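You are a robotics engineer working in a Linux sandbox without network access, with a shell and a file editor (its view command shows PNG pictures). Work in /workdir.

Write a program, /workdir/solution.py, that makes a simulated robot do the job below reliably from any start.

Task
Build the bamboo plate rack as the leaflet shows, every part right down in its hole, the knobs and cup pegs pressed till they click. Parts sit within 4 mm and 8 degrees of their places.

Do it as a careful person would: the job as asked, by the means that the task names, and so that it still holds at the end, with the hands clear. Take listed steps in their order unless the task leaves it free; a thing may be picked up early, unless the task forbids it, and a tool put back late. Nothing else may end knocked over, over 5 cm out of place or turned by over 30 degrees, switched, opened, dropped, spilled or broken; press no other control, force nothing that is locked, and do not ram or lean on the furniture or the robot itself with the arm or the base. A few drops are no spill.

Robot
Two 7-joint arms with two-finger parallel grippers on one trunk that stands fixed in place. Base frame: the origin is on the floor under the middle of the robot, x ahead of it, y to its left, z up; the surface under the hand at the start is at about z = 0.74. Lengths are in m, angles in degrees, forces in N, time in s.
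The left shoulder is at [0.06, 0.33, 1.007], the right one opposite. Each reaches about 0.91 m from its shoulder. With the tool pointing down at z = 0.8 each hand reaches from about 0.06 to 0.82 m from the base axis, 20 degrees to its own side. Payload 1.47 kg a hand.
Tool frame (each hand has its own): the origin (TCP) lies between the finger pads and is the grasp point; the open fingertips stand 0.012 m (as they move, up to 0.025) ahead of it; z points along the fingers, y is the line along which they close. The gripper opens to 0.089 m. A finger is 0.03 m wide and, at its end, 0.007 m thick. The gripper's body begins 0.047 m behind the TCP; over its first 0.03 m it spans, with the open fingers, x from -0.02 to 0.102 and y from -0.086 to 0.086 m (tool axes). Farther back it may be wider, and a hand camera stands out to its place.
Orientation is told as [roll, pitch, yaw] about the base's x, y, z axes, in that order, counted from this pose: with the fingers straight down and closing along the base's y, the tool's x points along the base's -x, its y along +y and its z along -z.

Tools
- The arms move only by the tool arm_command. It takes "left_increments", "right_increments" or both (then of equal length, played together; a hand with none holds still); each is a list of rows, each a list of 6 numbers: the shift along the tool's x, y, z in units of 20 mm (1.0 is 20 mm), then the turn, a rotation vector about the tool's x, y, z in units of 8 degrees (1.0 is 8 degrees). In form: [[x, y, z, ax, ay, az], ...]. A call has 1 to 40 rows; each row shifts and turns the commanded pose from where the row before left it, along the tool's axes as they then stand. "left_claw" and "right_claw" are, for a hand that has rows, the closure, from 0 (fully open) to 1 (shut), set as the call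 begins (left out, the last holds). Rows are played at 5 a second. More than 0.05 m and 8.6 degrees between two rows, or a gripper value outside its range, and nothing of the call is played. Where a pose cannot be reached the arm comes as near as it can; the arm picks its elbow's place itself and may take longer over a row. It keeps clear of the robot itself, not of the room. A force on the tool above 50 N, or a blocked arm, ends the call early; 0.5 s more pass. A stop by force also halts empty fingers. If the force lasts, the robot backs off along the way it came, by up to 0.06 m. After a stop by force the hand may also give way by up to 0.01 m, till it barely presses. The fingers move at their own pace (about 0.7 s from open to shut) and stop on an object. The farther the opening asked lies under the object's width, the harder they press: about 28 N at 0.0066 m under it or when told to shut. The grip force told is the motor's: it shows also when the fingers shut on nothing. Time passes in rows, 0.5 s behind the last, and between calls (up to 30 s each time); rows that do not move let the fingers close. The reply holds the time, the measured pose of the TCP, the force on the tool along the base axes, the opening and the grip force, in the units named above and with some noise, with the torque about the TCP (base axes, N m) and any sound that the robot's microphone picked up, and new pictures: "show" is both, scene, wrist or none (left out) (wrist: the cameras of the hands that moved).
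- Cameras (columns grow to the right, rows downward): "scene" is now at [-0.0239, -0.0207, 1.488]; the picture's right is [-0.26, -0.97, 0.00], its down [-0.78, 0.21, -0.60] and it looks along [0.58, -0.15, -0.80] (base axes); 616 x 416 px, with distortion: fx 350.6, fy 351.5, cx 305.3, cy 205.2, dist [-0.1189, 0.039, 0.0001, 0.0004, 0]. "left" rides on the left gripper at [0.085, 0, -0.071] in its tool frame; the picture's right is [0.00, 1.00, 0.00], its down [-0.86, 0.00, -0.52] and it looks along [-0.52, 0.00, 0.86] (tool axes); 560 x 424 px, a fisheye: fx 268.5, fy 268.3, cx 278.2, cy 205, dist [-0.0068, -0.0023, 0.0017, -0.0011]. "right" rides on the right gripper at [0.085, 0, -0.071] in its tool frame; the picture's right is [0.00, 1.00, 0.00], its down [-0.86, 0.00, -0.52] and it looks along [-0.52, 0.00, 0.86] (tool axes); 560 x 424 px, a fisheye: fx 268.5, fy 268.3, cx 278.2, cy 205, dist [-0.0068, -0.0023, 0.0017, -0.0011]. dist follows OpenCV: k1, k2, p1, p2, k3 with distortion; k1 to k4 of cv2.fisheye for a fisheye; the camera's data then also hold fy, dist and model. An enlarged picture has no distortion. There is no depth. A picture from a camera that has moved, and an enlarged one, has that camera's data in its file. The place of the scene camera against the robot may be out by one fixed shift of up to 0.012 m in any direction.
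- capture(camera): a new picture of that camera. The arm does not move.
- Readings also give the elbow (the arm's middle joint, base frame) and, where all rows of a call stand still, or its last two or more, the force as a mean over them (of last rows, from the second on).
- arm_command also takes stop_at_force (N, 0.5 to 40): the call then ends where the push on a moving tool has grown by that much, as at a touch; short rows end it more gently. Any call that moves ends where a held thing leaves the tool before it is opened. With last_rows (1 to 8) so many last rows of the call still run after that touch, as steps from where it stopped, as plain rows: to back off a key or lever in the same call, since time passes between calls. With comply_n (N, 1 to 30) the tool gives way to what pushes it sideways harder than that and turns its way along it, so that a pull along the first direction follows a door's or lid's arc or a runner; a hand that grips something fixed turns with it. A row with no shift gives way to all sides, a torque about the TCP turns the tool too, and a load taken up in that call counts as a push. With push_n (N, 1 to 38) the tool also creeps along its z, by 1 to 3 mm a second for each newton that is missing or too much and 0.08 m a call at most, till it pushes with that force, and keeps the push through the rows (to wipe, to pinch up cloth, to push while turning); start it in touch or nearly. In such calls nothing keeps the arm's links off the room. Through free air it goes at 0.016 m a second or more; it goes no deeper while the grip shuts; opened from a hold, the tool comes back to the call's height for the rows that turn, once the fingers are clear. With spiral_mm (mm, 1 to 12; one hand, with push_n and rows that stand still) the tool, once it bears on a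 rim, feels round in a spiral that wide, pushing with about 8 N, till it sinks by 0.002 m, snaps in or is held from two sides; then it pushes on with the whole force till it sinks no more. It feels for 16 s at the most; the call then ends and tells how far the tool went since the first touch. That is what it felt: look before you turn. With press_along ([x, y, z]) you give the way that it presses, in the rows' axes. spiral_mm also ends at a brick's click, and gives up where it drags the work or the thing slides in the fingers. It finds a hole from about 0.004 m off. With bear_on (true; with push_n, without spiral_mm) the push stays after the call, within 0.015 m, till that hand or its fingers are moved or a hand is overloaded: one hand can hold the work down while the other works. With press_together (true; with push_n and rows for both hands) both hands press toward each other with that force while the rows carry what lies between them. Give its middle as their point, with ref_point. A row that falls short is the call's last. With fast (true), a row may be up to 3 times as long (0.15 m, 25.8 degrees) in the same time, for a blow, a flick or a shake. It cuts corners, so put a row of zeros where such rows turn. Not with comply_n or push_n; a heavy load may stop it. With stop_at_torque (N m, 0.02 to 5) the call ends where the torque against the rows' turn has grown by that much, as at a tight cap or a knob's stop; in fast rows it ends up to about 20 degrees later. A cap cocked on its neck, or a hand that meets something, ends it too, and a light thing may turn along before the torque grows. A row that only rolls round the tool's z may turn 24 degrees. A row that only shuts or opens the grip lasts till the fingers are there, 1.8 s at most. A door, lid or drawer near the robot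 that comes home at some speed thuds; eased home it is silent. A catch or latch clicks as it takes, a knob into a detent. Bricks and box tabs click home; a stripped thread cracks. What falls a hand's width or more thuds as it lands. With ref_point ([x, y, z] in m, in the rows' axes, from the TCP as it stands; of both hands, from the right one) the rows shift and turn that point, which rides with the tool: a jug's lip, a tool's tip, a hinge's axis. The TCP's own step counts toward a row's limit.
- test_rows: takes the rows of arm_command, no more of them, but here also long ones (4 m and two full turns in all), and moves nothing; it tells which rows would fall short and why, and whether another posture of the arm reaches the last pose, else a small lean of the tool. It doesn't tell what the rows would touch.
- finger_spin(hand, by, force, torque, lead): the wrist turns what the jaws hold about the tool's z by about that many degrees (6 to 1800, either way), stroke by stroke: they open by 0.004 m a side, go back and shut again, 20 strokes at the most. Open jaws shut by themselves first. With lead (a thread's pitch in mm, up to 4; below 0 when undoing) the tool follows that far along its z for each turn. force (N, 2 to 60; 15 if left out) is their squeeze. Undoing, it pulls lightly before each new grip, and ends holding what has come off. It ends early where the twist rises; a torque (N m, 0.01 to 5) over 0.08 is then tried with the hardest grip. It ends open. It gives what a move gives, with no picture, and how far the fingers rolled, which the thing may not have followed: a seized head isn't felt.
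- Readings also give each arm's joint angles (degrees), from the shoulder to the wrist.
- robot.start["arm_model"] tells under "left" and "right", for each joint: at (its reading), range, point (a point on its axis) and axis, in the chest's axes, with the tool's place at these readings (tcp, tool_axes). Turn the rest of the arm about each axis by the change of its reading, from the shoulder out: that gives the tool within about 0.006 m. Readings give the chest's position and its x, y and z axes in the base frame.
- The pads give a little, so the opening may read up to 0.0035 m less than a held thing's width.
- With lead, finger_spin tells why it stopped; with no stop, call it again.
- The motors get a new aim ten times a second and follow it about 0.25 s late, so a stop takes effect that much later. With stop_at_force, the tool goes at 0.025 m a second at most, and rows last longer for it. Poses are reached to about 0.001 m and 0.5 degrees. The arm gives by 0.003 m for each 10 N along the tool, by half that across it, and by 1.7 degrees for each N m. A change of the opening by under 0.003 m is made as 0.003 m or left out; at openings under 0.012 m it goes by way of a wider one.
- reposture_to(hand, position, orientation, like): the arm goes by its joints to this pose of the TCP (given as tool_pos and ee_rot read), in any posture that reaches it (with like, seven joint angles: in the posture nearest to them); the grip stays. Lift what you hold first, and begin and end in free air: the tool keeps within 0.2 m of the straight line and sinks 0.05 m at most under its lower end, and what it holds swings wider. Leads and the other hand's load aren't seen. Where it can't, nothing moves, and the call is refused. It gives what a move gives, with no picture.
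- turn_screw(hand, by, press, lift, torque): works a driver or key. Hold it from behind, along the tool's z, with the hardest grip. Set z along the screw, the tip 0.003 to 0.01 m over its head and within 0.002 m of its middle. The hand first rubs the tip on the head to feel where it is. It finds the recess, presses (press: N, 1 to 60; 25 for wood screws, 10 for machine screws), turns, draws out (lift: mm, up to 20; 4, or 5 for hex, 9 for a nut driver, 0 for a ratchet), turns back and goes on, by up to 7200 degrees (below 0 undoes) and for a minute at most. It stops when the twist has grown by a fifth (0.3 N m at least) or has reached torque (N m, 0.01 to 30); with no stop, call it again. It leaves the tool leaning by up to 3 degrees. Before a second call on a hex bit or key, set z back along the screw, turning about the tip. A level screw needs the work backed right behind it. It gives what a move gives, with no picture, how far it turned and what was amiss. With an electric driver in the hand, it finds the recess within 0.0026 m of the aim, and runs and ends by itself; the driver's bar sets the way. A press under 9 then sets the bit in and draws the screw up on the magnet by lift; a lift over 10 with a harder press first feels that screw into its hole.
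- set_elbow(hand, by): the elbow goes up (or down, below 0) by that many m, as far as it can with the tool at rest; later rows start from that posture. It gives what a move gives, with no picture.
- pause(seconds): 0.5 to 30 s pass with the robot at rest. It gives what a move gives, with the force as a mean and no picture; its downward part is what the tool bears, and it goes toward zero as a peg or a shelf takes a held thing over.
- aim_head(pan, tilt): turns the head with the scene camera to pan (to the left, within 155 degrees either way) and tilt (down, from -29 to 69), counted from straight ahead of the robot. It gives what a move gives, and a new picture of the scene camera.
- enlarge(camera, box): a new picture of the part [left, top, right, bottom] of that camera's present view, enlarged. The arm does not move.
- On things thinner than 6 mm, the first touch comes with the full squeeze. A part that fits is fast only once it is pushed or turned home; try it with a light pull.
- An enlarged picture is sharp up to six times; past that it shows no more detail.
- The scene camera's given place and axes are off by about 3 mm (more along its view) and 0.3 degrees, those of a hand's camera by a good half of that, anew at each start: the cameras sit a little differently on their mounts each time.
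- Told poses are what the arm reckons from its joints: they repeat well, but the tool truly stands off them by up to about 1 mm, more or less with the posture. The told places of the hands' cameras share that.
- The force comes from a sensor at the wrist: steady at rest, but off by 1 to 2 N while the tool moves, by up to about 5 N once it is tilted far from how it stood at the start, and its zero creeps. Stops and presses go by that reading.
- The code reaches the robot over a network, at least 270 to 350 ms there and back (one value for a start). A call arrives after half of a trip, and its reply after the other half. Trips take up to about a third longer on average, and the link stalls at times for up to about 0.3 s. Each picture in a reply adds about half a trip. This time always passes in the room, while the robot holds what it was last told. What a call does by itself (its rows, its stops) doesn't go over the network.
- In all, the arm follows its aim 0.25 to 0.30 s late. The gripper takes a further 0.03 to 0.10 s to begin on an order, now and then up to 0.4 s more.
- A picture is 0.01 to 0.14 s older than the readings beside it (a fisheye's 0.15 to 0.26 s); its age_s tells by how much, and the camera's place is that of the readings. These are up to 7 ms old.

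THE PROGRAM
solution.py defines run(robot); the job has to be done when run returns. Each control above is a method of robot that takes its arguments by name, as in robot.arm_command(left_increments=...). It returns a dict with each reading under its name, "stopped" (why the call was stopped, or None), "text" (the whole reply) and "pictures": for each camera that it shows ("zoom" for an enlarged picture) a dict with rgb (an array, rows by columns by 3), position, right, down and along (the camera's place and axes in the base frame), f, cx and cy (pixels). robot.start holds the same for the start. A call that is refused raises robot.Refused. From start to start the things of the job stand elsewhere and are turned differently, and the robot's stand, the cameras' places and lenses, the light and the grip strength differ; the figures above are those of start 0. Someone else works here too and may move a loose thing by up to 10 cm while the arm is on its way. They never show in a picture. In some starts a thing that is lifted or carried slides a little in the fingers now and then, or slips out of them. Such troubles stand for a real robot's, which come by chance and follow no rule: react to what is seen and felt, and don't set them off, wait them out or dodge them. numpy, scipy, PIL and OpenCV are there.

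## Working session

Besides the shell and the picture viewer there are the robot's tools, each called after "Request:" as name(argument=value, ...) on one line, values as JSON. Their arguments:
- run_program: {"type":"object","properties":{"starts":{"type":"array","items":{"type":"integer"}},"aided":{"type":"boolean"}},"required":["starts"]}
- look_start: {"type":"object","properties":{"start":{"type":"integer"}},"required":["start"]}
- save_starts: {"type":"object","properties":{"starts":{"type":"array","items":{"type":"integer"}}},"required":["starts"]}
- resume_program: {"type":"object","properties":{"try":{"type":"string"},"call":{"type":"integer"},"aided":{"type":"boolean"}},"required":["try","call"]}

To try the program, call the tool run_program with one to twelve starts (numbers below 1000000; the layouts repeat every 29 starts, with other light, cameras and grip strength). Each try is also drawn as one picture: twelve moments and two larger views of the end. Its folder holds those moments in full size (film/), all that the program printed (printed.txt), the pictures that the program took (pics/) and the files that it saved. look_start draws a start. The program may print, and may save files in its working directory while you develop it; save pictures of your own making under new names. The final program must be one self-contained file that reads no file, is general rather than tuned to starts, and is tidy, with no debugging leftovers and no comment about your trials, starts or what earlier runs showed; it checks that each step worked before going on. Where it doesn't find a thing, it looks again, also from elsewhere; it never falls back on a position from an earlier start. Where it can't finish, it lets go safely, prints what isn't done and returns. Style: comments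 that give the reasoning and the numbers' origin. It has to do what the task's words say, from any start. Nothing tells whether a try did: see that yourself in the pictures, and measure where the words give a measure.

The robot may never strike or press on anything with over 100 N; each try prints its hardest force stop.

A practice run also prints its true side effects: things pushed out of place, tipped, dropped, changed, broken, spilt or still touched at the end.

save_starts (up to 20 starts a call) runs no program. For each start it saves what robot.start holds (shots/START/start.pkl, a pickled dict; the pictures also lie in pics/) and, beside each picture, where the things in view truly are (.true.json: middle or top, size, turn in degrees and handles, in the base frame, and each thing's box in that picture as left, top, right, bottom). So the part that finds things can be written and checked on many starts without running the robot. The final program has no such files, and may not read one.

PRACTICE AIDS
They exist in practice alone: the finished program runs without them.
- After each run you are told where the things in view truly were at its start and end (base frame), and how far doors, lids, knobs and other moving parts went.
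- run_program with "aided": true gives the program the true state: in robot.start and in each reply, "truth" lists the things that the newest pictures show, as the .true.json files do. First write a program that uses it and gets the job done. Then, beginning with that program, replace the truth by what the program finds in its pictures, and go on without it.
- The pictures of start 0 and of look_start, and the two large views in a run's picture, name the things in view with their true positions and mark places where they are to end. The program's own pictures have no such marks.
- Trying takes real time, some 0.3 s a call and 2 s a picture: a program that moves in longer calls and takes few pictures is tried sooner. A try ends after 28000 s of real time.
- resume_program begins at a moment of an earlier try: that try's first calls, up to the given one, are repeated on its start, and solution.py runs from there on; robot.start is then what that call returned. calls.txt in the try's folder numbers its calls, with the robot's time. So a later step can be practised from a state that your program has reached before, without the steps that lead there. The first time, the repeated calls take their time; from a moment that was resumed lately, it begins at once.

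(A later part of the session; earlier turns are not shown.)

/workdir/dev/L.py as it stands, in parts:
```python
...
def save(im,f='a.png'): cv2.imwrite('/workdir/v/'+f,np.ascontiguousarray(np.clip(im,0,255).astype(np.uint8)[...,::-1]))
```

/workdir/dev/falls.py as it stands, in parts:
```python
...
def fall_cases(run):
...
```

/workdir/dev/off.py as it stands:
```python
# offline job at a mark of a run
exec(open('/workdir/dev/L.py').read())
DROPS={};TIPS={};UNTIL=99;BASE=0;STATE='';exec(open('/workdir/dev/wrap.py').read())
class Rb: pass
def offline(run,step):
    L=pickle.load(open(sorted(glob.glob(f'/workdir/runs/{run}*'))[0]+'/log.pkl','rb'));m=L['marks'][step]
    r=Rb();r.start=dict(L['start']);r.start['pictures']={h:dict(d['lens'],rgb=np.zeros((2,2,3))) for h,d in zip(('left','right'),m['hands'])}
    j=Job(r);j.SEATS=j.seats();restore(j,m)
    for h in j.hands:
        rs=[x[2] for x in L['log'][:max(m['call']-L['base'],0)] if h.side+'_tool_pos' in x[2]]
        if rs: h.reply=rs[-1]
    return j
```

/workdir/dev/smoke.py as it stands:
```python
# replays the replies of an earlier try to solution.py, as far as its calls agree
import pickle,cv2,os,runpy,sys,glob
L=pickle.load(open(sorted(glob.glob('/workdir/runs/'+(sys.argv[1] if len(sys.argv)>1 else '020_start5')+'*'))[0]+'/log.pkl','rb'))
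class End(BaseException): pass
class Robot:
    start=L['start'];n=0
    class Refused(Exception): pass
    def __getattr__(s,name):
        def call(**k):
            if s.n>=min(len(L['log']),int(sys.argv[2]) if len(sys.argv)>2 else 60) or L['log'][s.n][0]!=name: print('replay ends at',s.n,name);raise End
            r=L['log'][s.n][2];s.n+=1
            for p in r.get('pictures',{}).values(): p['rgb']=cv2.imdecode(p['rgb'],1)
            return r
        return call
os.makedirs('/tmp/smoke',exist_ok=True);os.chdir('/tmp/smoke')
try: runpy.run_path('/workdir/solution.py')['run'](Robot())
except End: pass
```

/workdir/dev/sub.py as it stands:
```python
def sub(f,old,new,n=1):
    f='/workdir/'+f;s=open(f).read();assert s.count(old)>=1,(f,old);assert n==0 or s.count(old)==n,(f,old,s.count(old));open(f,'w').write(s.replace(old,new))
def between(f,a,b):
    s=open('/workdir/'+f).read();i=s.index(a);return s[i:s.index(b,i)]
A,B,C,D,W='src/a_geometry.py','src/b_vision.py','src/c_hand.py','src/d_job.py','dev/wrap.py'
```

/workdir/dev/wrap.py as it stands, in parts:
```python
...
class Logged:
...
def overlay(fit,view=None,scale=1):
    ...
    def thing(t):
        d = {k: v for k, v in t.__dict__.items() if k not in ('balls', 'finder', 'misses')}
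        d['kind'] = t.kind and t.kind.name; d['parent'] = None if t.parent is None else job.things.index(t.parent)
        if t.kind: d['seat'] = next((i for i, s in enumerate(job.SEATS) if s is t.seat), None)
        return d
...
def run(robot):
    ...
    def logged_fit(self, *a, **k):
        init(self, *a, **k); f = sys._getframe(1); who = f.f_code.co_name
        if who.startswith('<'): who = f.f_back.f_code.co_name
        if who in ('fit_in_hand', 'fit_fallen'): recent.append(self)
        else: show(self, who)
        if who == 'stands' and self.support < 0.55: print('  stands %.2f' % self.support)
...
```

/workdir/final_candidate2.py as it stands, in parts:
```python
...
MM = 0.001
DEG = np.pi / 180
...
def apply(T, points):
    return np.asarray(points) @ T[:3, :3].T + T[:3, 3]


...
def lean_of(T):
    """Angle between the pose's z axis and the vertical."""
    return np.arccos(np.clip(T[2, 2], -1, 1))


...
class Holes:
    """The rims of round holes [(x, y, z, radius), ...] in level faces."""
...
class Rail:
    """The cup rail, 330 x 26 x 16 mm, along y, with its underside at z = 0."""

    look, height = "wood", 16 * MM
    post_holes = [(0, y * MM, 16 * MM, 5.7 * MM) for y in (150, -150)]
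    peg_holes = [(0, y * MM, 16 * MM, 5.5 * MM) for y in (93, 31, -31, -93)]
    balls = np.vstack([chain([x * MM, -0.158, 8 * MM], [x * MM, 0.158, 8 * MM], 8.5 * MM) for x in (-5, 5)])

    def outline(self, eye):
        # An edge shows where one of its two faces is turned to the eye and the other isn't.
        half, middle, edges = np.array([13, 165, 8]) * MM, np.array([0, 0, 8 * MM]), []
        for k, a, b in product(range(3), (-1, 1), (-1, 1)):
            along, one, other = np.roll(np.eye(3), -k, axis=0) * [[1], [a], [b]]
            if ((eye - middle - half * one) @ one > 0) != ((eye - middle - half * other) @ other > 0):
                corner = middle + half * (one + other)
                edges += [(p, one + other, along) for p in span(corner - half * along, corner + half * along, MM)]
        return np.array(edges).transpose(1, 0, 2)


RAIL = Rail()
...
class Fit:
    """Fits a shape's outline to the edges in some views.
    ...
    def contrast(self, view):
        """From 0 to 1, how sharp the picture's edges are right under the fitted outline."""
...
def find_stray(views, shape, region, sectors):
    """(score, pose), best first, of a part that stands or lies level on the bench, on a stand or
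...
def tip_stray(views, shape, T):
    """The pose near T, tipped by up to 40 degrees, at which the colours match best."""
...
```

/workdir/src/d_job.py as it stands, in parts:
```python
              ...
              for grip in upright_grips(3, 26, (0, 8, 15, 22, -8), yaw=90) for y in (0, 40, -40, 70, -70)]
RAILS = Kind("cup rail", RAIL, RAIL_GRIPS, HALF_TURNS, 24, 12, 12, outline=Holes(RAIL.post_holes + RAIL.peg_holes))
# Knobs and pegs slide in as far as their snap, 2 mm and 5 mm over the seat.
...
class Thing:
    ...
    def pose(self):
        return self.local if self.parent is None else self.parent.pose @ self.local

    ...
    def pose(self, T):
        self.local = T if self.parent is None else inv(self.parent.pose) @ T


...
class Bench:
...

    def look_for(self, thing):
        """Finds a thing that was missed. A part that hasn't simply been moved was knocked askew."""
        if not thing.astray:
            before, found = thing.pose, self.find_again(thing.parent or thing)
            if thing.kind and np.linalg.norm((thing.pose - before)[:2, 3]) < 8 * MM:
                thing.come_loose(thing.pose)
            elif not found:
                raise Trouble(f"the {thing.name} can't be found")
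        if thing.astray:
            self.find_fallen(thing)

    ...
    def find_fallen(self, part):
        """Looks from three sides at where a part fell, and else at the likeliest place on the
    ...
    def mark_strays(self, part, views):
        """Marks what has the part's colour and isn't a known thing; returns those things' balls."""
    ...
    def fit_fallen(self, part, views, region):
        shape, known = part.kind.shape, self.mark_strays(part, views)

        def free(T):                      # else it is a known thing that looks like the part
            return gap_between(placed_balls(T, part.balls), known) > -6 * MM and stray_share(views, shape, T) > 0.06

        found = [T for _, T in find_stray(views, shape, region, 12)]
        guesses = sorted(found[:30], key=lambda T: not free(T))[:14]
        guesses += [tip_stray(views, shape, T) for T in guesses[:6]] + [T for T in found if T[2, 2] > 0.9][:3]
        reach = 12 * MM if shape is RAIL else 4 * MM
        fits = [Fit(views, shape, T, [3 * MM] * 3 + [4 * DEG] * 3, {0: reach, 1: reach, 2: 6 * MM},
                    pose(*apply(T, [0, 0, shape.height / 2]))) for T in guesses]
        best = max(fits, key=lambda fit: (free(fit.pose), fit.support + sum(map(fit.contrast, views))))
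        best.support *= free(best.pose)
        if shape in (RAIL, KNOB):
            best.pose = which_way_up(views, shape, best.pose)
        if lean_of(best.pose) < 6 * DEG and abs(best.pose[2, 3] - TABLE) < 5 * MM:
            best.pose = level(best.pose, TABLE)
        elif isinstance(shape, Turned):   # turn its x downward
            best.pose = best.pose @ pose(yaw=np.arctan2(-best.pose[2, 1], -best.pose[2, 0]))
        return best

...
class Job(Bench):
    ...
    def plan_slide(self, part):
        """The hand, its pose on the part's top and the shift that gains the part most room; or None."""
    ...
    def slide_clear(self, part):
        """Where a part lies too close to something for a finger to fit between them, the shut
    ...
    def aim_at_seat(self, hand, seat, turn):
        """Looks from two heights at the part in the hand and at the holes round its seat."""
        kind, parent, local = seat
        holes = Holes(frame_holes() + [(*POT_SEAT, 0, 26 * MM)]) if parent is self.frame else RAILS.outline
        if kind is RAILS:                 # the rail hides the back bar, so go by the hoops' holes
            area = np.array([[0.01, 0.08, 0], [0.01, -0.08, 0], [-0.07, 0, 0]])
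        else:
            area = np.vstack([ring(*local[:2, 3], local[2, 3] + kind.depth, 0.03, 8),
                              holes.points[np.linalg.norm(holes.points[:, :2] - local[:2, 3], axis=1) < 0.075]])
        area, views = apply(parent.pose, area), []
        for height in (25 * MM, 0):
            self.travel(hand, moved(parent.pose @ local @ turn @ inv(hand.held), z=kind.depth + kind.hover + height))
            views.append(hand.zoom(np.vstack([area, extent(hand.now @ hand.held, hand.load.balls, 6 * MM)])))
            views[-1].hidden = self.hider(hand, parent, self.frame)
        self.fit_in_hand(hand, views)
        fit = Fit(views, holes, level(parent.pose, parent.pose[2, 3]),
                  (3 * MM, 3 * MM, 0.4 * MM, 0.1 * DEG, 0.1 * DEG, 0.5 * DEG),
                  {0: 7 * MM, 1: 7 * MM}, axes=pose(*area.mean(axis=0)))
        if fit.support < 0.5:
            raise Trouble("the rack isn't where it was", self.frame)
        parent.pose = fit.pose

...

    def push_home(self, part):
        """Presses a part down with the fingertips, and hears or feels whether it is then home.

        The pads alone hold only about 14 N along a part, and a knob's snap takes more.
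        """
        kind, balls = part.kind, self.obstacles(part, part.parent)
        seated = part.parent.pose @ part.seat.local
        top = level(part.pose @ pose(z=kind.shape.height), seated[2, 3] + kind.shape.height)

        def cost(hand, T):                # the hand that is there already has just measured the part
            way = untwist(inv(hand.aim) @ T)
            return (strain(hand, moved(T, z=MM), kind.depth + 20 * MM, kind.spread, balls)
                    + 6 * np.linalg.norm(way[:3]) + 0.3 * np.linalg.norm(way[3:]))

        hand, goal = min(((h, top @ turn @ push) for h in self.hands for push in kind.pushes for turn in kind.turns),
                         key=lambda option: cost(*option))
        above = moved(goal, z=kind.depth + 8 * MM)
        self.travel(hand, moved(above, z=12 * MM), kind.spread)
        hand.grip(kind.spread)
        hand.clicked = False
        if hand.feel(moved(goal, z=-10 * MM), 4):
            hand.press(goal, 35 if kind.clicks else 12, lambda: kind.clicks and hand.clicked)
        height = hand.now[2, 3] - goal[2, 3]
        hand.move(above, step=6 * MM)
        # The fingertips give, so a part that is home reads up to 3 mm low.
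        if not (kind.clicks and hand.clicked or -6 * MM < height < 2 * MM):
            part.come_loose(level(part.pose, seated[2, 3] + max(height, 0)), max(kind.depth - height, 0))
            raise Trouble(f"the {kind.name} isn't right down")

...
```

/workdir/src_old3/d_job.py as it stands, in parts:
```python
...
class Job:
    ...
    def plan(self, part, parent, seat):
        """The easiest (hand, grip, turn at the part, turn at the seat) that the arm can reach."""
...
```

```bash
cd /workdir && ls runs/054_start4/fallen_* | head -3; grep "   fallen" runs/054_start4/trace.txt | cut -c1-100; grep "   fallen" runs/054_start1/trace.txt runs/054_start12/trace.txt | cut -c1-120; grep -n "^def mark_strays" -A125 src/b_vision.py | cut -d- -f2- | cut -c1-130
```

```text
runs/054_start4/fallen_101.jpg
runs/054_start4/fallen_126.jpg
runs/054_start4/fallen_151.jpg
   fallen 14 [0.4798, -0.0889, 0.78] lean 11 c[45, 49, 44] s0.29
   fallen 8 [0.476, -0.0456, 0.7722] lean 170 c[55, 67, 54] s0.55
   fallen 1 [0.4741, -0.0701, 0.7804] lean 179 c[56, 37, 35] s0.36
   fallen 9 [0.4779, -0.087, 0.7742] lean 9 c[64, 67, 59] s0.49
   fallen 9 [0.4759, -0.0433, 0.771] lean 173 c[56, 67, 55] s0.60
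   fallen 9 [0.4777, -0.088, 0.7746] lean 7 c[65, 63, 58] s0.48
   fallen 3 [0.4814, -0.0941, 0.7865] lean 93 c[35, 50, 65] s0.41
   fallen 8 [0.476, -0.0458, 0.772] lean 171 c[56, 68, 55] s0.54
runs/054_start1/trace.txt:   fallen 14 [0.4925, -0.0236, 0.7929] lean 105 c[44, 51, 69] s0.65
runs/054_start1/trace.txt:   fallen 15 [0.4928, -0.0299, 0.79] lean 99 c[52, 48, 71] s0.67
runs/054_start1/trace.txt:   fallen 16 [0.5134, -0.0285, 0.7657] lean 48 c[79, 68, 75] s0.71
runs/054_start1/trace.txt:   fallen 14 [0.5133, -0.0359, 0.7688] lean 88 c[71, 76, 74] s0.72
runs/054_start1/trace.txt:   fallen 16 [0.3109, 0.0046, 0.748] lean 0 c[81, 83, 82] s0.94
runs/054_start12/trace.txt:   fallen 1 [0.4838, -0.0885, 0.7796] lean 10 c[67, 74, 72] s0.89
runs/054_start12/trace.txt:   fallen 9 [0.4841, -0.0885, 0.778] lean 5 c[66, 73, 73] s0.94
runs/054_start12/trace.txt:   fallen 9 [0.4779, -0.1183, 0.7849] lean 178 c[60, 63, 66] s0.71
runs/054_start12/trace.txt:   fallen 18 [0.4761, -0.112, 0.7851] lean 177 c[62, 62, 65] s0.62
runs/054_start12/trace.txt:   fallen 8 [0.4777, -0.118, 0.7851] lean 178 c[60, 64, 66] s0.85
runs/054_start12/trace.txt:   fallen 14 [0.4817, -0.131, 0.7852] lean 1 c[64, 70, 70] s0.91
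343:def mark_strays(view, colour, known):
    """Gives the view a map "stray": that colour, where none of the known balls accounts for it."""
    stray = view.colours()[colour].copy()
    depths = apply(inv(view.camera), known[:, :3])[:, 2]
    known, depths = known[depths > 0.05], depths[depths > 0.05]
    for pixel, radius in zip(view.project(known[:, :3]), (known[:, 3] + 4 * MM) * view.picture["f"] / depths):
        cv2.circle(stray, pixel.round().astype(int).tolist(), int(radius + 1), 0, -1)
    view.colours()["stray"] = stray


def stray_groups(shape, T):
    """Groups for `search` of a part at pose T. Wood before known wood counts a third, so the
    score is 0.33 on any known wood and 1 for a part that lies clear of it."""
    balls, ways = placed_balls(T, shape.balls)[:, None], ring(0, 0, 0, 1, 8)
    inside = (balls[..., :3] + 0.6 * balls[..., 3:] * ways).reshape(-1, 3)
    outside = (balls[..., :3] + (balls[..., 3:] + 5 * MM) * ways).reshape(-1, 3)
    outside = outside[(np.linalg.norm(outside[:, :2] - balls[..., :2], axis=2) > balls[..., 3] + 3 * MM).all(axis=0)]
    inside, outside = [np.random.default_rng(0).permutation(points)[:70] for points in (inside, outside)]
    return [("stray", inside, 2 / 3), (shape.look, inside, 1 / 3), ("stray", outside, -2 / 3)]


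def stray_share(views, shape, T):
    """The share of the part at pose T that shows as stray."""
    inside = stray_groups(shape, T)[0][1][None]
    return np.mean([sample(view.colours()["stray"], view.project(inside)) for view in views])


def find_stray(views, shape, region, sectors):
    """(score, pose), best first, of a part that stands or lies level on the bench, on a stand or
    on the frame; one for each of those and for each sector of turns."""
    found = []
    for floor in (TABLE, TABLE + STAND_TOP, FRAME_TOP):
        for lean in (0, 90 * DEG):
            T = pose(pitch=lean) @ pose(z=-shape.height / 2, yaw=90 * DEG * (shape is HOOP))
            T = moved(T, z=floor - bottom(T, shape.balls))
            all_round = lean or not isinstance(shape, Turned)
            for yaws in np.split(np.arange(0, 360, 5) * DEG, sectors) if all_round else [[0]]:
                score, place = search(views, stray_groups(shape, T), region, yaws)
                found.append((score, moved(place, z=-TABLE) @ T))
    return sorted(found, key=lambda option: -option[0])


def tip_stray(views, shape, T):
    """The pose near T, tipped by up to 40 degrees, at which the colours match best."""
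    groups, middle = stray_groups(shape, T), apply(T, [0, 0, shape.height / 2])

    def mismatch(changes):
        turns, total = Rotation.from_rotvec(changes[3:].T).as_matrix(), 0
        for colour, points, weight in groups:
            at = np.einsum("sij,pj->spi", turns, points - middle) + (middle + changes[:3].T)[:, None]
            total -= weight * sum(sample(v.colours()[colour], v.project(at)).mean(axis=1) for v in views)
        return total

    reach = np.array([15 * MM, 15 * MM, 25 * MM, 40 * DEG, 40 * DEG, 15 * DEG])
    change = differential_evolution(mismatch, np.c_[-reach, reach], x0=np.zeros(6), maxiter=60, seed=0,
                                    polish=False, vectorized=True, updating="deferred").x
    return pose(*middle) @ twist(change) @ pose(*-middle) @ T


def which_way_up(views, shape, T):
    """The pose T or the upturned one: the rail and a knob have much the same outline either way.

    Blind holes tell. Those for the pegs are at least 5 % darker than the rail, even seen at a
    slant; a knob's bore is 80 % darker than its rim, twice what its gloss accounts for.
    """
    if shape is RAIL:
        mouths, face, aside, slant, dark, pivot = np.array(RAIL.peg_holes)[:, :3], 1, 20 * MM, 0.1, 0.05, 8 * MM
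    else:
        mouths, face, aside, slant, dark, pivot = np.zeros((1, 3)), -1, 8.5 * MM, 0.7, 0.55, 6.5 * MM
    spots = mouths + span([-5 * MM, 0, 0], [5 * MM, 0, 0], MM)[:, None]

    def evidence(T, view):
        if face * unit(apply(inv(T), view.camera[:3, 3]) - mouths.mean(axis=0))[2] < slant:
            return 0.0
        holes, wood = [sample(view.smooth(1.0)[..., 0], view.project(apply(T, spots + [0, y, 0]))) for y in (0, aside)]
        return 1 - dark - np.median((holes + 1) / (wood + 1), axis=1).min()

    return max(T, T @ pose(z=2 * pivot, pitch=np.pi), key=lambda T: sum(evidence(T, view) for view in views))
```

```bash
cd /workdir && f=$(ls runs/054_start4/fallen_* | head -1); python3 -c "
from PIL import Image
Image.open('$f').save('/tmp/f4.png')"
```

```text
(no output)
```

View /tmp/f4.png

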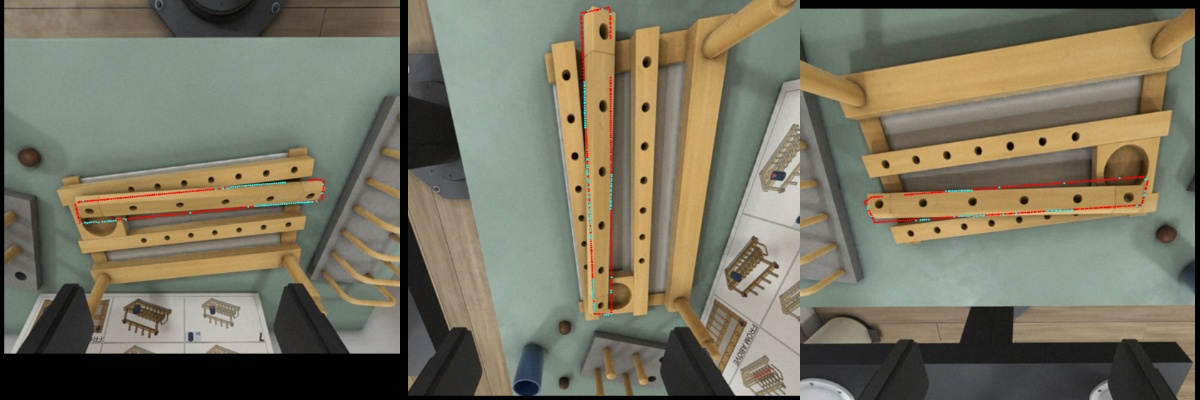

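```bash
cd /workdir && sed -n '/^class Fit/,/^def /p' src/b_vision.py | head -130; grep -ln "falls" dev/*.py | head; cat $(grep -ln "falls" dev/t*.py | tail -1) | head -30
```

```text
class Fit:
    """Fits a shape's outline to the edges in some views.

    The pose may change from `guess` along and about the axes of the pose `axes`, by about
    `sigma` (three shifts, three turns). `scan` {index: half range} names those of the six
    that are first tried out in a grid.
    Results: `pose`; `support`, the share of the outline that has an edge under it; `matches`,
    the edge points for the camera calibration.
    """

    def __init__(self, views, shape, guess, sigma, scan=None, axes=None):
        self.views, self.shape, self.guess = views, shape, guess
        self.axes = pose(*guess[:3, 3]) if axes is None else axes
        self.sigma = np.maximum(np.array(sigma, float), 1e-6)
        self.change = np.zeros(6)
        self.support, self.swell, self.matches = 0.0, 0.0, []
        if scan:
            self.scan(scan)
        for reach in (1.6 * MM, 1.0 * MM, 0.6 * MM, 0.6 * MM):
            self.refine(reach)
        self.pose = self.posed(self.change)

    def posed(self, change):
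        return self.axes @ twist(change) @ inv(self.axes) @ self.guess

    def outline(self, view):
        """The outline as it now lies in a view: points, pixels, normals in the picture, and
        how far the pixels move for a change of each of the six."""
        T, eye = self.posed(self.change), view.camera[:3, 3]
        points, normals, tangents = self.shape.outline(apply(inv(T), eye))
        pixels = view.project(apply(T, points))
        keep = view.inside(pixels, 6)
        if view.hidden is not None:
            keep &= ~view.hidden(eye, apply(T, points))
        _, first = np.unique(np.round(pixels[keep] / 3), axis=0, return_index=True)
        points, normals, tangents, pixels = (a[keep][first] for a in (points, normals, tangents, pixels))
        along = unit(view.project(apply(T, points + 1e-4 * tangents)) - pixels)
        across = along[:, ::-1] * [1, -1]
        outward = view.project(apply(T, points + 1e-4 * normals)) - pixels
        across *= np.sign((across * outward).sum(axis=1, keepdims=True))
        motion = np.stack([view.project(apply(self.posed(self.change + d), points)) - pixels
                           for d in 1e-4 * np.eye(6)], axis=-1) / 1e-4
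        return points, pixels, across, motion

    def scan(self, ranges):
        outlines = [(v, self.outline(v)) for v in self.views]
        outlines = [(v, o) for v, o in outlines if len(o[0])]
        if not outlines:
            return
        # Steps that move the outline by about 0.8 mm, over a picture blurred to match.
        blur = max(1.0, 0.5 * MM / outlines[0][0].pixel_size(self.guess[:3, 3]))
        motion = np.vstack([o[3] for _, o in outlines])
        pace = np.sqrt((motion ** 2).sum(axis=1).mean(axis=0)) + 1e-9
        counts = {k: min(int(np.ceil(r * pace[k] / (1.6 * blur))), 20) for k, r in ranges.items()}
        grid = np.meshgrid(*[np.linspace(-ranges[k], ranges[k], 2 * counts[k] + 1) if k in ranges else [0.0]
                             for k in range(6)])
        changes = np.stack([g.ravel() for g in grid], axis=1)
        score = np.zeros(len(changes))
        for view, (_, pixels, across, motion) in outlines:
            some = slice(None, None, max(1, len(pixels) // 150))
            for k in range(0, len(changes), 4000):
                at = pixels[some] + np.einsum("pij,tj->tpi", motion[some], changes[k:k + 4000])
                edges = edge_score(self.shape.look, view.smooth(blur), at, blur * across[some])
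                score[k:k + 4000] += (edges * view.inside(at, 2 * blur)).mean(axis=1)
        self.change = changes[score.argmax()]

    def contrast(self, view):
        """From 0 to 1, how sharp the picture's edges are right under the fitted outline."""
        _, pixels, across, _ = self.outline(view)
        if not len(pixels):
            return 0.0
        size = view.pixel_size(self.pose[:3, 3])
        blur, at = max(1.0, 0.2 * MM / size), (pixels + across * self.swell / size)[None]
        return edge_score(self.shape.look, view.smooth(blur), at, blur * across).mean()

    def refine(self, reach):
        rows, offsets, weights, edges = [], [], [], []
        for view in self.views:
            points, pixels, across, motion = self.outline(view)
            if not len(points):
                continue
            size = view.pixel_size(apply(self.posed(self.change), points.mean(axis=0)))
            width = max(reach / size, 2.0)
            steps = np.arange(-np.ceil(width) - 1.5, np.ceil(width) + 1.6, 0.5)
            colours = sample(view.smooth(1.0), pixels[:, None] + steps[:, None] * across[:, None])
            strength = edge_strength(self.shape.look, colours[:, 4:], colours[:, :-4], colours.mean(axis=1)[:, None])
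            steps = steps[2:-2]
            # Of the peaks along each normal take the best, preferring near ones.
            peak = (strength[:, 1:-1] >= strength[:, :-2]) & (strength[:, 1:-1] > strength[:, 2:])
            merit = peak * strength[:, 1:-1] / (strength[:, 1:-1] + 0.1) * np.exp(-0.5 * (steps[1:-1] / width) ** 2)
            k, n = merit.argmax(axis=1) + 1, np.arange(len(points))
            a, b, c = strength[n, k - 1], strength[n, k], strength[n, k + 1]
            offset = steps[k] + 0.25 * (a - c) / np.minimum(a - 2 * b + c, -1e-9)
            found = (merit.max(axis=1) > 0) & (b > 0.03)
            offset *= found
            # An edge is good to about 0.1 mm (round parts have facets), or a third of a pixel.
            # A seventh unknown swells the whole outline, for blur and for errors in the sizes.
            noise = max(0.1 * MM / size, 0.3)
            rows.append(np.c_[np.einsum("pi,pij->pj", across, motion), np.full(len(points), 1 / size)] / noise)
            offsets.append(offset / noise)
            weights.append(found * b / (b + 0.1))
            edges.append((view, points, pixels + offset[:, None] * across, across))
        if not rows:
            return
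        rows, offsets, weights = np.vstack(rows), np.concatenate(offsets), np.concatenate(weights)
        stiffness, step = np.r_[self.sigma, 0.2 * MM] ** -2, np.zeros(7)
        for width in np.array([1.4, 1.0, 0.7, 0.5, 0.35]) * reach / (0.1 * MM):
            # Neighbouring points err alike, so four of them count as one.
            w = weights / 4 / (1 + ((offsets - rows @ step) / width) ** 2) ** 2
            normal = rows.T @ (rows * w[:, None]) + np.diag(stiffness)
            step = np.linalg.solve(normal, rows.T @ (w * offsets) - np.r_[self.change, 0] * stiffness)
        self.change, self.swell = self.change + step[:6], step[6]
        close = (weights > 0) & (np.abs(offsets - rows @ step) < 3)
        self.support = float(close.mean())
        parts = np.split(close, np.cumsum([len(e[1]) for e in edges])[:-1])
        self.matches = [(e[0], *(a[good] for a in e[1:])) for e, good in zip(edges, parts)]


def frame_holes(posts=(0, 1), hoops=range(7)):
dev/falls.py
dev/plan.py
dev/t30.py
dev/why.py
dev/wrap.py
import sys;sys.argv=sys.argv[:1]
exec(open('/workdir/dev/falls.py').read())
def wire(im,v,F,lo,hi,sc,col):
    c=np.array(list(product(*zip(lo,hi))))*MM;p=(v.project(apply(F,c))+.5)*sc-.5
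    for a in range(8):
        for b in range(a):
            if bin(a^b).count('1')==1: cv2.line(im,tuple((p[a]*16).astype(int).tolist()),tuple((p[b]*16).astype(int).tolist()),col,1,cv2.LINE_AA,4)
ims=[]
for i,(L,f,j,part,views,truth) in enumerate(fall_cases('026')):
    if i not in (1,2): continue
    for v in views:
        sc=4;im=cv2.resize(v.rgb.astype(np.uint8),None,fx=sc,fy=sc,interpolation=cv2.INTER_CUBIC);F=j.frame.pose
        wire(im,v,F,(-90,148,-36),(90,170,-22),sc,(255,0,0));wire(im,v,F,(-82,-170,-22),(-58,170,0),sc,(0,0,255))
        u,w=(v.project(apply(F,[-.08,.155,-.02]))*sc).astype(int);h=220
        ims.append(np.pad(im,((h,h),(h,h),(0,0)))[w:w+2*h,u:u+2*h])
save(np.vstack([np.hstack(ims[:3]),np.hstack(ims[3:])]))
```

```bash
cd /workdir && cat dev/falls.py; sed -n '/^def edge_strength/,/^class Fit/p' src/b_vision.py; cat dev/L.py
```

```text
# falls.py RUN [indices]: fit_fallen again, offline, against the truth
exec(open('/workdir/dev/off.py').read())
def fall_cases(run):
    L=load(run)
    for f in L['falls']:
        r=Rb();r.start=dict(L['start']);m=f['state']
        r.start['pictures']={h:dict(d['lens'],rgb=np.zeros((2,2,3))) for h,d in zip(('left','right'),m['hands'])}
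        j=Job(r);j.SEATS=j.seats();restore(j,m);part=j.things[f['part']];views=[]
        calls=[c for c in range(L['base']+1,f['call']+1) if rep(L,c)[0]=='enlarge'][-3:]
        for c in calls:
            side=rep(L,c)[1]['camera'];h=j.left if side=='left' else j.right;h.reply=rep(L,c-1)[2]
            v=View(list(rep(L,c)[2]['pictures'].values())[0],h.correction);v.hidden=j.hider(h,part);views.append(v)
        truth={}
        for c in calls:
            for t in rep(L,c)[2].get('truth') or []: truth[tuple(t['centre'])]=t
        yield L,f,j,part,views,list(truth.values())
if __name__=='__main__' and len(sys.argv)>1:
    rows=[]
    for run in sys.argv[1].split(','):
      for i,(L,f,j,part,views,truth) in enumerate(fall_cases(run)):
        if len(sys.argv)>2 and str(i) not in sys.argv[2:]: continue
        t0=time.time();best=j.fit_fallen(part,views,f['region']);mid=apply(best.pose,[0,0,part.kind.shape.height/2])
        near=min(truth,key=lambda t:np.linalg.norm(t['centre']-mid),default=dict(name='',centre=[0,0,0],tilt=0))
        print(run,i,f['call'],part.name,np.round(mid,3),'lean %.0f'%(lean_of(best.pose)/DEG),'z',np.round(best.pose[:3,2],2),'c',[int(100*best.contrast(v)) for v in views],'s %.2f stray %.2f'%(best.support,stray_share(views,part.kind.shape,best.pose)),'|',near['name'],near['centre'],near['tilt'],'%.0fs'%(time.time()-t0))
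        ims=[]
        for v in views:
            u,w=np.clip(v.project(mid),0,559).astype(int);h=280 if part.kind is RAILS else 120
            ims.append(cv2.resize(np.pad(overlay(best,v),((h,h),(h,h),(0,0)))[w:w+2*h,u:u+2*h],(260,260)))
        rows.append(np.hstack(ims))
    if len(rows)%2 and len(rows)>1: rows.append(rows[0]*0)
    save(np.vstack([np.hstack(rows[k:k+2]) for k in range(0,len(rows),2)]))
def edge_strength(look, outer, inner, level):
    """How strongly the step from colour `inner` to `outer`, as a share of the colour `level`
    round there, speaks for the thing's edge."""
    step = (outer - inner) / (level + 25)
    light, cool = (step[..., 0] + step[..., 1]) / 2, step[..., 2] - step[..., 0]
    if look == "hole":                    # the face round a hole is lighter than its wall
        return np.maximum(light, 0)
    if look == "knob":                    # knobs are darker and redder than all but the fingers
        return np.maximum(step[..., 1], 0) + 0.5 * np.maximum(cool, 0)
    if look == "pot":
        return np.maximum(-cool, 0) + 0.5 * np.abs(light)
    return np.maximum(cool, 0) + 0.5 * np.abs(light)


def edge_score(look, image, pixels, step):
    """Edge strength from 0 to 1. It levels off, so that a faint edge all round (wood before
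    wood, about 0.08) beats a strong one on a short stretch."""
    outer, inner = sample(image, pixels + step), sample(image, pixels - step)
    strength = edge_strength(look, outer, inner, (outer + inner) / 2)
    return strength / (strength + 0.08)


class Fit:
import pickle,json,time,sys,glob
exec(''.join(open(f).read() for f in sorted(glob.glob('/workdir/src/*.py')))+open('/workdir/dev/dbg.py').read())
def load(run):
    L=pickle.load(open((glob.glob(f'/workdir/runs/{run}') or sorted(glob.glob(f'/workdir/runs/{run}*')))[0]+'/log.pkl','rb'))
    if L.get('jpg'):
        for n,k,r in L['log']:
            for p in r.get('pictures',{}).values(): p['rgb']=cv2.imdecode(p['rgb'],1)
    m=L['state'] or list(L['marks'].values())[0]
    L['corr']={s:h['correction'] for s,h in zip(('left','right'),m['hands'])};return L
def rep(L,call): return L['log'][call-L['base']-1]
def view(L,call):
    n,k,r=rep(L,call);return View(list(r['pictures'].values())[0],L['corr'][k['camera']])
def now(L,call,side):
    r=rep(L,call)[2];a=np.array(r[side+'_ee_rot'])*DEG;return tool(*r[side+'_tool_pos'],a[2],-a[1],a[0])
def save(im,f='a.png'): cv2.imwrite('/workdir/v/'+f,np.ascontiguousarray(np.clip(im,0,255).astype(np.uint8)[...,::-1]))
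```

```bash
cd /workdir && sed -n '/def colours/,/^def edge_strength/p' src/b_vision.py | head -50; sed -n '/^def search/,/^def find_frame/p;/^def find_rail/,/^def find_[a-z]*(/p' src/b_vision.py | head -70; grep -l "frail" runs/*/printed.txt | cut -d/ -f2 | tr '\n' ' '
```

```text
    def colours(self):
        """Maps from 0 to 1 of how much each pixel looks like each material.

        Light and colour cast vary, so colours are judged against the green bench.
        """
        if "colours" not in self.cache:
            red, green, blue = np.log(self.smooth(0.5) + 8).transpose(2, 0, 1)
            greenness = np.where(green > np.log(45), 2 * green - red - blue - 2 * np.abs(red - blue), -9)
            bench = greenness >= np.percentile(greenness, 92)
            warm = red - blue - np.median((red - blue)[bench])
            bright = green - np.median(green[bench])
            reddish = red - green - np.median((red - green)[bench])

            def ramp(value, low, high):
                return np.clip((value - low) / (high - low), 0, 1).astype(np.float32)

            self.cache["colours"] = {
                "wood": ramp(warm, 0.15, 0.55) * ramp(bright, -1.0, -0.6),
                "knob": ramp(reddish, 0.2, 0.45) * ramp(bright, -0.35, -0.7),
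                "pot": ramp(warm, -0.15, -0.45),
                "paper": ramp(reddish, 0.08, 0.18) * ramp(warm, 0.55, 0.35) * ramp(bright, -0.6, -0.3),
                "clutter": np.maximum(ramp(reddish, 0.08, 0.2), ramp(warm, -0.15, -0.3))}
        return self.cache["colours"]


def to_pixels(lens, p):
    """OpenCV's pinhole, radial or fisheye projection of points in the camera's axes."""
    if lens.get("model") == "fisheye":
        off = np.hypot(p[..., 0], p[..., 1])
        angle = np.arctan2(off, p[..., 2])
        bent = angle * np.polyval([*lens["dist"][::-1], 1], angle ** 2)
        flat = p[..., :2] * (bent / np.maximum(off, 1e-9))[..., None]
    else:
        flat = p[..., :2] / np.maximum(p[..., 2:], 1e-3)
        if "dist" in lens:
            r2 = np.minimum((flat ** 2).sum(axis=-1, keepdims=True), 3)
            flat = flat * (1 + lens["dist"][0] * r2 + lens["dist"][1] * r2 ** 2)
    return flat * [lens["f"], lens.get("fy", lens["f"])] + [lens["cx"], lens["cy"]]


def sample(image, pixels):
    """The image at an array of pixels of shape (rows, columns, 2); 0 outside."""
    return cv2.remap(image, pixels.astype(np.float32), None, cv2.INTER_LINEAR)


def search(views, groups, region, yaws, taken=()):
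    """Coarse search for a level pose at which each of the groups (colour, points, weight)
    shows its colour, or doesn't if its weight is below 0.

    The points' z is their true height. Places within 20 mm of the poses `taken` are left out.
def search(views, groups, region, yaws, taken=()):
    """Coarse search for a level pose at which each of the groups (colour, points, weight)
    shows its colour, or doesn't if its weight is below 0.

    The points' z is their true height. Places within 20 mm of the poses `taken` are left out.
    Returns (score, pose); a score of 1 is a perfect match.
    """
    cell = 2 * MM
    points = np.vstack([g for _, g, _ in groups])
    weights = np.concatenate([np.full(len(g), w / len(g), np.float32) for _, g, w in groups])
    keys = [(colour, round(z / (2 * cell)) * 2 * cell) for colour, g, _ in groups for z in g[:, 2]]
    pad = int(np.hypot(points[:, 0], points[:, 1]).max() / cell) + 2
    (x0, x1), (y0, y1) = region
    nx, ny = int((x1 - x0) / cell) + 1, int((y1 - y0) / cell) + 1
    X, Y = np.meshgrid(x0 + cell * np.arange(-pad, nx + pad), y0 + cell * np.arange(-pad, ny + pad), indexing="ij")
    layers = {}                           # the pictures laid onto each level, averaged
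    for colour, z in set(keys):
        pixels = [v.project(np.stack([X, Y, np.full_like(X, z)], axis=-1)) for v in views]
        seen = [v.shows(p) for v, p in zip(views, pixels)]
        total = sum(sample(v.colours()[colour], p) * s for v, p, s in zip(views, pixels, seen))
        layers[colour, z] = (total / np.maximum(sum(seen), 1)).astype(np.float32)
    best, best_yaw = np.full((nx, ny), -9, np.float32), np.zeros((nx, ny))
    for yaw in yaws:
        cells = np.round(apply(pose(yaw=yaw), points)[:, :2] / cell).astype(int) + pad
        score = np.zeros((nx, ny), np.float32)
        for (i, j), key, weight in zip(cells, keys, weights):
            score += weight * layers[key][i:i + nx, j:j + ny]
        best_yaw[score > best] = yaw
        best = np.maximum(best, score)
    best = cv2.GaussianBlur(best, (0, 0), 0.7)
    for T in taken:
        best[np.hypot(X - T[0, 3], Y - T[1, 3])[pad:-pad, pad:-pad] < 20 * MM] = -9
    i, j = np.unravel_index(best.argmax(), best.shape)
    return float(best[i, j]), pose(x0 + i * cell, y0 + j * cell, TABLE, best_yaw[i, j])


def edge_strength(look, outer, inner, level):
    """How strongly the step from colour `inner` to `outer`, as a share of the colour `level`
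    round there, speaks for the thing's edge."""
    step = (outer - inner) / (level + 25)
    light, cool = (step[..., 0] + step[..., 1]) / 2, step[..., 2] - step[..., 0]
    if look == "hole":                    # the face round a hole is lighter than its wall
        return np.maximum(light, 0)
    if look == "knob":                    # knobs are darker and redder than all but the fingers
        return np.maximum(step[..., 1], 0) + 0.5 * np.maximum(cool, 0)
    if look == "pot":
        return np.maximum(-cool, 0) + 0.5 * np.abs(light)
    return np.maximum(cool, 0) + 0.5 * np.abs(light)


def edge_score(look, image, pixels, step):
    """Edge strength from 0 to 1. It levels off, so that a faint edge all round (wood before
    wood, about 0.08) beats a strong one on a short stretch."""
    outer, inner = sample(image, pixels + step), sample(image, pixels - step)
    strength = edge_strength(look, outer, inner, (outer + inner) / 2)
    return strength / (strength + 0.08)


class Fit:
    """Fits a shape's outline to the edges in some views.

    The pose may change from `guess` along and about the axes of the pose `axes`, by about
    `sigma` (three shifts, three turns). `scan` {index: half range} names those of the six
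    that are first tried out in a grid.
    Results: `pose`; `support`, the share of the outline that has an edge under it; `matches`,
    the edge points for the camera calibration.
    """

    def __init__(self, views, shape, guess, sigma, scan=None, axes=None):
        self.views, self.shape, self.guess = views, shape, guess
024_start3 025_start3 030_start17 030_start2 031_start13 033_start15 035_start19 035_start2 035_start5 038_start36 046_start20 052_start103 053_start103 054_start1 054_start10 054_start11 054_start12 054_start2 054_start6 054_start7 054_start8 054_start9 
```

```bash
cd /workdir && cat > dev/t50.py <<'E'
import sys;args=sys.argv[1:];sys.argv=sys.argv[:1]
exec(open('/workdir/dev/falls.py').read())
rows=[]
for run in args[0].split(','):
  for i,(L,f,j,part,views,truth) in enumerate(fall_cases(run)):
    if part.kind is not RAILS or (len(args)>1 and str(i) not in args[1:]): continue
    t0=time.time();j.mark_strays(part,views)
    found=[T for _,T in find_stray(views,RAIL,f['region'],12)]
    up=[T for T in found if T[2,2]>0.9]
    out=[]
    gs=up[:4]+[tip_stray(views,RAIL,T) for T in up[:2]]+[f['pose']]
    t1=time.time()
    for T in gs:
        T=T if T[2,2]>0 else T@pose(z=16*MM,pitch=np.pi)
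        h=Fit(views,RAILS.outline,T,[5*MM]*3+[4*DEG]*3,{0:10*MM,1:10*MM,2:10*MM,3:5*DEG,5:3*DEG},T@pose(z=16*MM))
        out.append(h)
    h=max(out,key=lambda h:h.support+sum(map(h.contrast,views)))
    e=Fit(views,RAIL,h.pose,[0.5*MM]*3+[0.3*DEG,10*DEG,0.3*DEG],{4:20*DEG},h.pose@pose(z=16*MM))
    print(run,i,'holes',[int(100*o.support) for o in out],[int(100*h.contrast(v)) for v in views],np.round(apply(e.pose,[0,0,8*MM]),4),'lean %.0f>%.0f'%(lean_of(h.pose)/DEG,lean_of(e.pose)/DEG),'edge %.2f'%e.support,'was',np.round(apply(f['pose'],[0,0,8*MM]),4),'%.0f'%(lean_of(f['pose'])/DEG),'%.0fs+%.0fs'%(t1-t0,time.time()-t1),flush=True)
    rows.append(np.hstack([overlay(e,v) for v in views]))
save(np.vstack(rows[:2]))
E
python3 dev/t50.py 054_start4 0 1 2 3 & python3 dev/t50.py 054_start12,054_start1,054_start6 0 1 2; wait
```

```text
054_start12 0 holes [83, 100, 100, 16, 21, 98, 100] [84, 86, 86] [ 0.4846 -0.0875  0.7758] lean 5>6 edge 0.87 was [ 0.4838 -0.0885  0.7796] 10 5s+15s
054_start4 0 holes [98, 23, 99, 19, 98, 13, 98] [83, 85, 85] [ 0.4775 -0.0874  0.7795] lean 25>29 edge 0.93 was [ 0.4798 -0.0889  0.78  ] 11 5s+18s
054_start12 1 holes [19, 100, 17, 100, 23, 97, 100] [84, 85, 85] [ 0.4841 -0.0883  0.778 ] lean 5>5 edge 0.92 was [ 0.4841 -0.0885  0.778 ] 5 6s+13s
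054_start4 1 holes [22, 97, 96, 18, 20, 56, 20] [83, 85, 84] [ 0.4773 -0.0871  0.7794] lean 24>30 edge 0.93 was [ 0.476  -0.0456  0.7722] 170 6s+22s
054_start12 2 holes [18, 13, 52, 54, 18, 10, 99] [83, 84, 85] [ 0.4823 -0.132   0.7852] lean 0>2 edge 0.86 was [ 0.4779 -0.1183  0.7849] 178 6s+21s
054_start4 2 holes [18, 98, 99, 17, 16, 71, 21] [82, 84, 84] [ 0.4774 -0.0871  0.7792] lean 25>29 edge 0.92 was [ 0.4741 -0.0701  0.7804] 179 5s+22s
054_start1 0 holes [100, 99, 26, 24, 22, 28, 56] [88, 88, 89] [ 0.4904 -0.0301  0.7843] lean 0>3 edge 0.95 was [ 0.4925 -0.0236  0.7929] 105 7s+20s
054_start4 3 holes [24, 100, 99, 23, 20, 82, 100] [84, 85, 85] [ 0.4774 -0.0873  0.7794] lean 27>29 edge 0.92 was [ 0.4779 -0.087   0.7742] 9 6s+17s
054_start1 1 holes [21, 15, 22, 100, 39, 32, 39] [88, 88, 89] [ 0.4908 -0.0302  0.7839] lean 0>1 edge 0.93 was [ 0.4928 -0.0299  0.79  ] 99 6s+10s
054_start1 2 holes [45, 41, 21, 28, 49, 50, 51] [72, 67, 57] [ 0.5185 -0.0295  0.7735] lean 32>56 edge 0.62 was [ 0.5134 -0.0285  0.7657] 48 5s+13s
054_start6 0 holes [100, 100, 100, 20, 100, 100, 100] [87, 87, 87] [ 0.5249 -0.0096  0.7754] lean 5>5 edge 0.92 was [ 0.5248 -0.0097  0.7752] 5 5s+19s
054_start6 1 holes [100, 100, 17, 100, 100, 100, 100] [87, 87, 87] [ 0.5247 -0.0099  0.7763] lean 5>5 edge 0.88 was [ 0.5247 -0.0101  0.7761] 5 5s+20s
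```

```bash
cd /workdir && python3 - <<'E'
exec(open('/workdir/dev/sub.py').read())
sub(B,'''def which_way_up(views, shape, T):''','''def rail_by_holes(views, guesses):
    """The fit of a fallen rail whose holes face up, or None.

    On the frame its edges are faint, wood before wood, but its holes are plain: they match by
    97 % and more, other holes by 80 % at most. As they lie in a line, only the edges can tell
    how far the rail has rolled.
    """
    top, scan = pose(z=RAIL.height), {0: 10 * MM, 1: 10 * MM, 2: 10 * MM, 3: 5 * DEG, 5: 3 * DEG}
    for tipped, guess in product((False, True), guesses):
        T = tip_stray(views, RAIL, guess) if tipped else guess
        holes = Fit(views, RAIL.holes, T, [5 * MM] * 3 + [4 * DEG] * 3, scan, T @ top)
        if holes.support > 0.9 and lean_of(holes.pose) < 45 * DEG:
            return Fit(views, RAIL, holes.pose, [0.5 * MM] * 3 + [0.3 * DEG, 10 * DEG, 0.3 * DEG],
                       {4: 20 * DEG}, holes.pose @ top)
    return None


def which_way_up(views, shape, T):''')
sub(A,'''    peg_holes = [(0, y * MM, 16 * MM, 5.5 * MM) for y in (93, 31, -31, -93)]
''','''    peg_holes = [(0, y * MM, 16 * MM, 5.5 * MM) for y in (93, 31, -31, -93)]
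    holes = Holes(post_holes + peg_holes)
''')
sub(D,'outline=Holes(RAIL.post_holes + RAIL.peg_holes))','outline=RAIL.holes)')
sub(D,'if parent is self.frame else RAILS.outline','if parent is self.frame else RAIL.holes')
sub(D,'''        guesses = sorted(found[:30], key=lambda T: not free(T))[:14]
        guesses += [tip_stray(views, shape, T) for T in guesses[:6]] + [T for T in found if T[2, 2] > 0.9][:3]
''','''        guesses, upright = sorted(found[:30], key=lambda T: not free(T))[:14], [T for T in found if T[2, 2] > 0.9]
        guesses += [tip_stray(views, shape, T) for T in guesses[:6]] + upright[:3]
''')
sub(D,'''        best.support *= free(best.pose)
''','''        if shape is RAIL:
            best = rail_by_holes(views, [best.pose] + upright[:6]) or best
        best.support *= free(best.pose)
''')
sub(W,"if who in ('fit_in_hand', 'fit_fallen'): recent.append(self)","if who in ('fit_in_hand', 'fit_fallen', 'rail_by_holes'): recent.append(self)")
E
cat > dev/t51.py <<'E'
import sys;args=sys.argv[1:];sys.argv=sys.argv[:1]
exec(open('/workdir/dev/falls.py').read())
for run in args[0].split(','):
  try:
   for i,(L,f,j,part,views,truth) in enumerate(fall_cases(run)):
    if part.kind is not RAILS or i>4: continue
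    t0=time.time();e=j.fit_fallen(part,views,f['region'])
    print(run,i,'H' if e.sigma[0]<MM else '-',np.round(apply(e.pose,[0,0,8*MM]),3),'lean %.0f s%.2f'%(lean_of(e.pose)/DEG,e.support),'was',np.round(apply(f['pose'],[0,0,8*MM]),3),'%.0f'%(lean_of(f['pose'])/DEG),'%.0fs'%(time.time()-t0),flush=True)
  except Exception as x: print(run,repr(x))
E
export OMP_NUM_THREADS=1; timeout 560 python3 dev/t51.py 054_start4,054_start1,035_start19,035_start2,030_start17 > /tmp/a.txt & timeout 560 python3 dev/t51.py 054_start12,054_start7,054_start10,035_start5,038_start36,033_start15,031_start13 > /tmp/b.txt; wait; cat /tmp/a.txt /tmp/b.txt
```

```text
054_start4 0 H [ 0.477 -0.087  0.779] lean 29 s0.93 was [ 0.48  -0.089  0.78 ] 11 13s
054_start4 1 H [ 0.477 -0.087  0.779] lean 30 s0.93 was [ 0.476 -0.046  0.772] 170 14s
054_start4 2 H [ 0.477 -0.087  0.779] lean 29 s0.92 was [ 0.474 -0.07   0.78 ] 179 14s
054_start4 3 H [ 0.477 -0.087  0.779] lean 29 s0.92 was [ 0.478 -0.087  0.774] 9 18s
054_start4 4 H [ 0.477 -0.087  0.779] lean 30 s0.92 was [ 0.476 -0.043  0.771] 173 15s
054_start1 0 H [ 0.49  -0.03   0.784] lean 3 s0.00 was [ 0.493 -0.024  0.793] 105 16s
054_start1 1 H [ 0.491 -0.03   0.784] lean 1 s0.00 was [ 0.493 -0.03   0.79 ] 99 14s
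054_start1 2 - [ 0.513 -0.029  0.766] lean 48 s0.69 was [ 0.513 -0.029  0.766] 48 49s
054_start1 3 - [ 0.511 -0.03   0.769] lean 98 s0.81 was [ 0.513 -0.036  0.769] 88 49s
054_start1 4 H [0.311 0.005 0.748] lean 0 s0.89 was [0.311 0.005 0.748] 0 16s
035_start19 0 H [0.29  0.021 0.748] lean 0 s0.97 was [0.29  0.021 0.748] 0 16s
035_start2 0 H [ 0.379 -0.115  0.748] lean 0 s0.96 was [ 0.379 -0.115  0.748] 0 16s
030_start17 3 H [ 0.394 -0.033  0.748] lean 0 s0.93 was [ 0.393 -0.034  0.748] 0 16s
054_start12 0 H [ 0.485 -0.088  0.776] lean 6 s0.88 was [ 0.484 -0.089  0.78 ] 10 10s
054_start12 1 H [ 0.484 -0.088  0.778] lean 5 s0.91 was [ 0.484 -0.089  0.778] 5 10s
054_start12 2 H [ 0.482 -0.132  0.785] lean 2 s0.86 was [ 0.478 -0.118  0.785] 178 11s
054_start12 3 H [ 0.482 -0.131  0.785] lean 2 s0.90 was [ 0.476 -0.112  0.785] 177 34s
054_start12 4 H [ 0.482 -0.132  0.785] lean 2 s0.94 was [ 0.478 -0.118  0.785] 178 14s
054_start7 0 H [ 0.534 -0.003  0.785] lean 1 s0.94 was [ 0.534 -0.003  0.785] 1 15s
054_start10 0 H [ 0.542 -0.008  0.777] lean 6 s0.90 was [ 0.542 -0.008  0.777] 6 12s
035_start5 0 H [ 0.384 -0.011  0.748] lean 0 s0.96 was [ 0.384 -0.011  0.748] 0 13s
038_start36 0 H [ 0.404 -0.025  0.748] lean 0 s0.98 was [ 0.404 -0.025  0.748] 0 14s
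033_start15 3 H [0.344 0.03  0.748] lean 0 s0.98 was [0.344 0.03  0.748] 0 15s
031_start13 1 H [ 0.63  -0.018  0.762] lean 0 s0.99 was [ 0.63  -0.03   0.766] 141 16s
031_start13 2 H [ 0.63  -0.018  0.762] lean 1 s0.98 was [ 0.629 -0.029  0.775] 171 16s
031_start13 3 - [ 0.336 -0.559  0.743] lean 177 s0.56 was [ 0.336 -0.629  0.741] 177 68s
031_start13 4 - [ 0.336 -0.268  0.734] lean 179 s0.62 was [ 0.334 -0.262  0.738] 149 35s
```

```bash
cd /workdir && python3 - <<'E'
exec(open('/workdir/dev/sub.py').read())
sub(D,'''        if shape is RAIL:
            best = rail_by_holes(views, [best.pose] + upright[:6]) or best
        best.support *= free(best.pose)
''','''        best.support *= free(best.pose)
        if shape is RAIL:
            best = rail_by_holes(views, [best.pose] + upright[:6]) or best
''')
sub(W,'''        def push_home(self, part):
''','''        def look_for(self, thing):
            Plain.look_for(self, thing)
            if 'slide' in tips and thing.kind and thing.astray and not hasattr(thing, 'slid'):
                thing.slid = 1; mid = [0, 0, thing.kind.shape.height / 2]; a = apply(thing.pose, mid); plan = self.plan_slide(thing)
                if self.slide_clear(thing):
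                    self.find_fallen(thing); stats.append('SLID%s>%s' % (np.round(plan[2][:2] / MM).astype(int).tolist(), np.round((apply(thing.pose, mid) - a) / MM).astype(int).tolist()))
                else: stats.append('noslide')
        def push_home(self, part):
''')
E
TIPS="{'slide':1}" DROPS="some_drops([2,3,5],[1,2,6],[2,4,5])" python3 build.py 7 && python3 dev/smoke.py
```

```text
replay ends at 40 arm_command
 t=80
```

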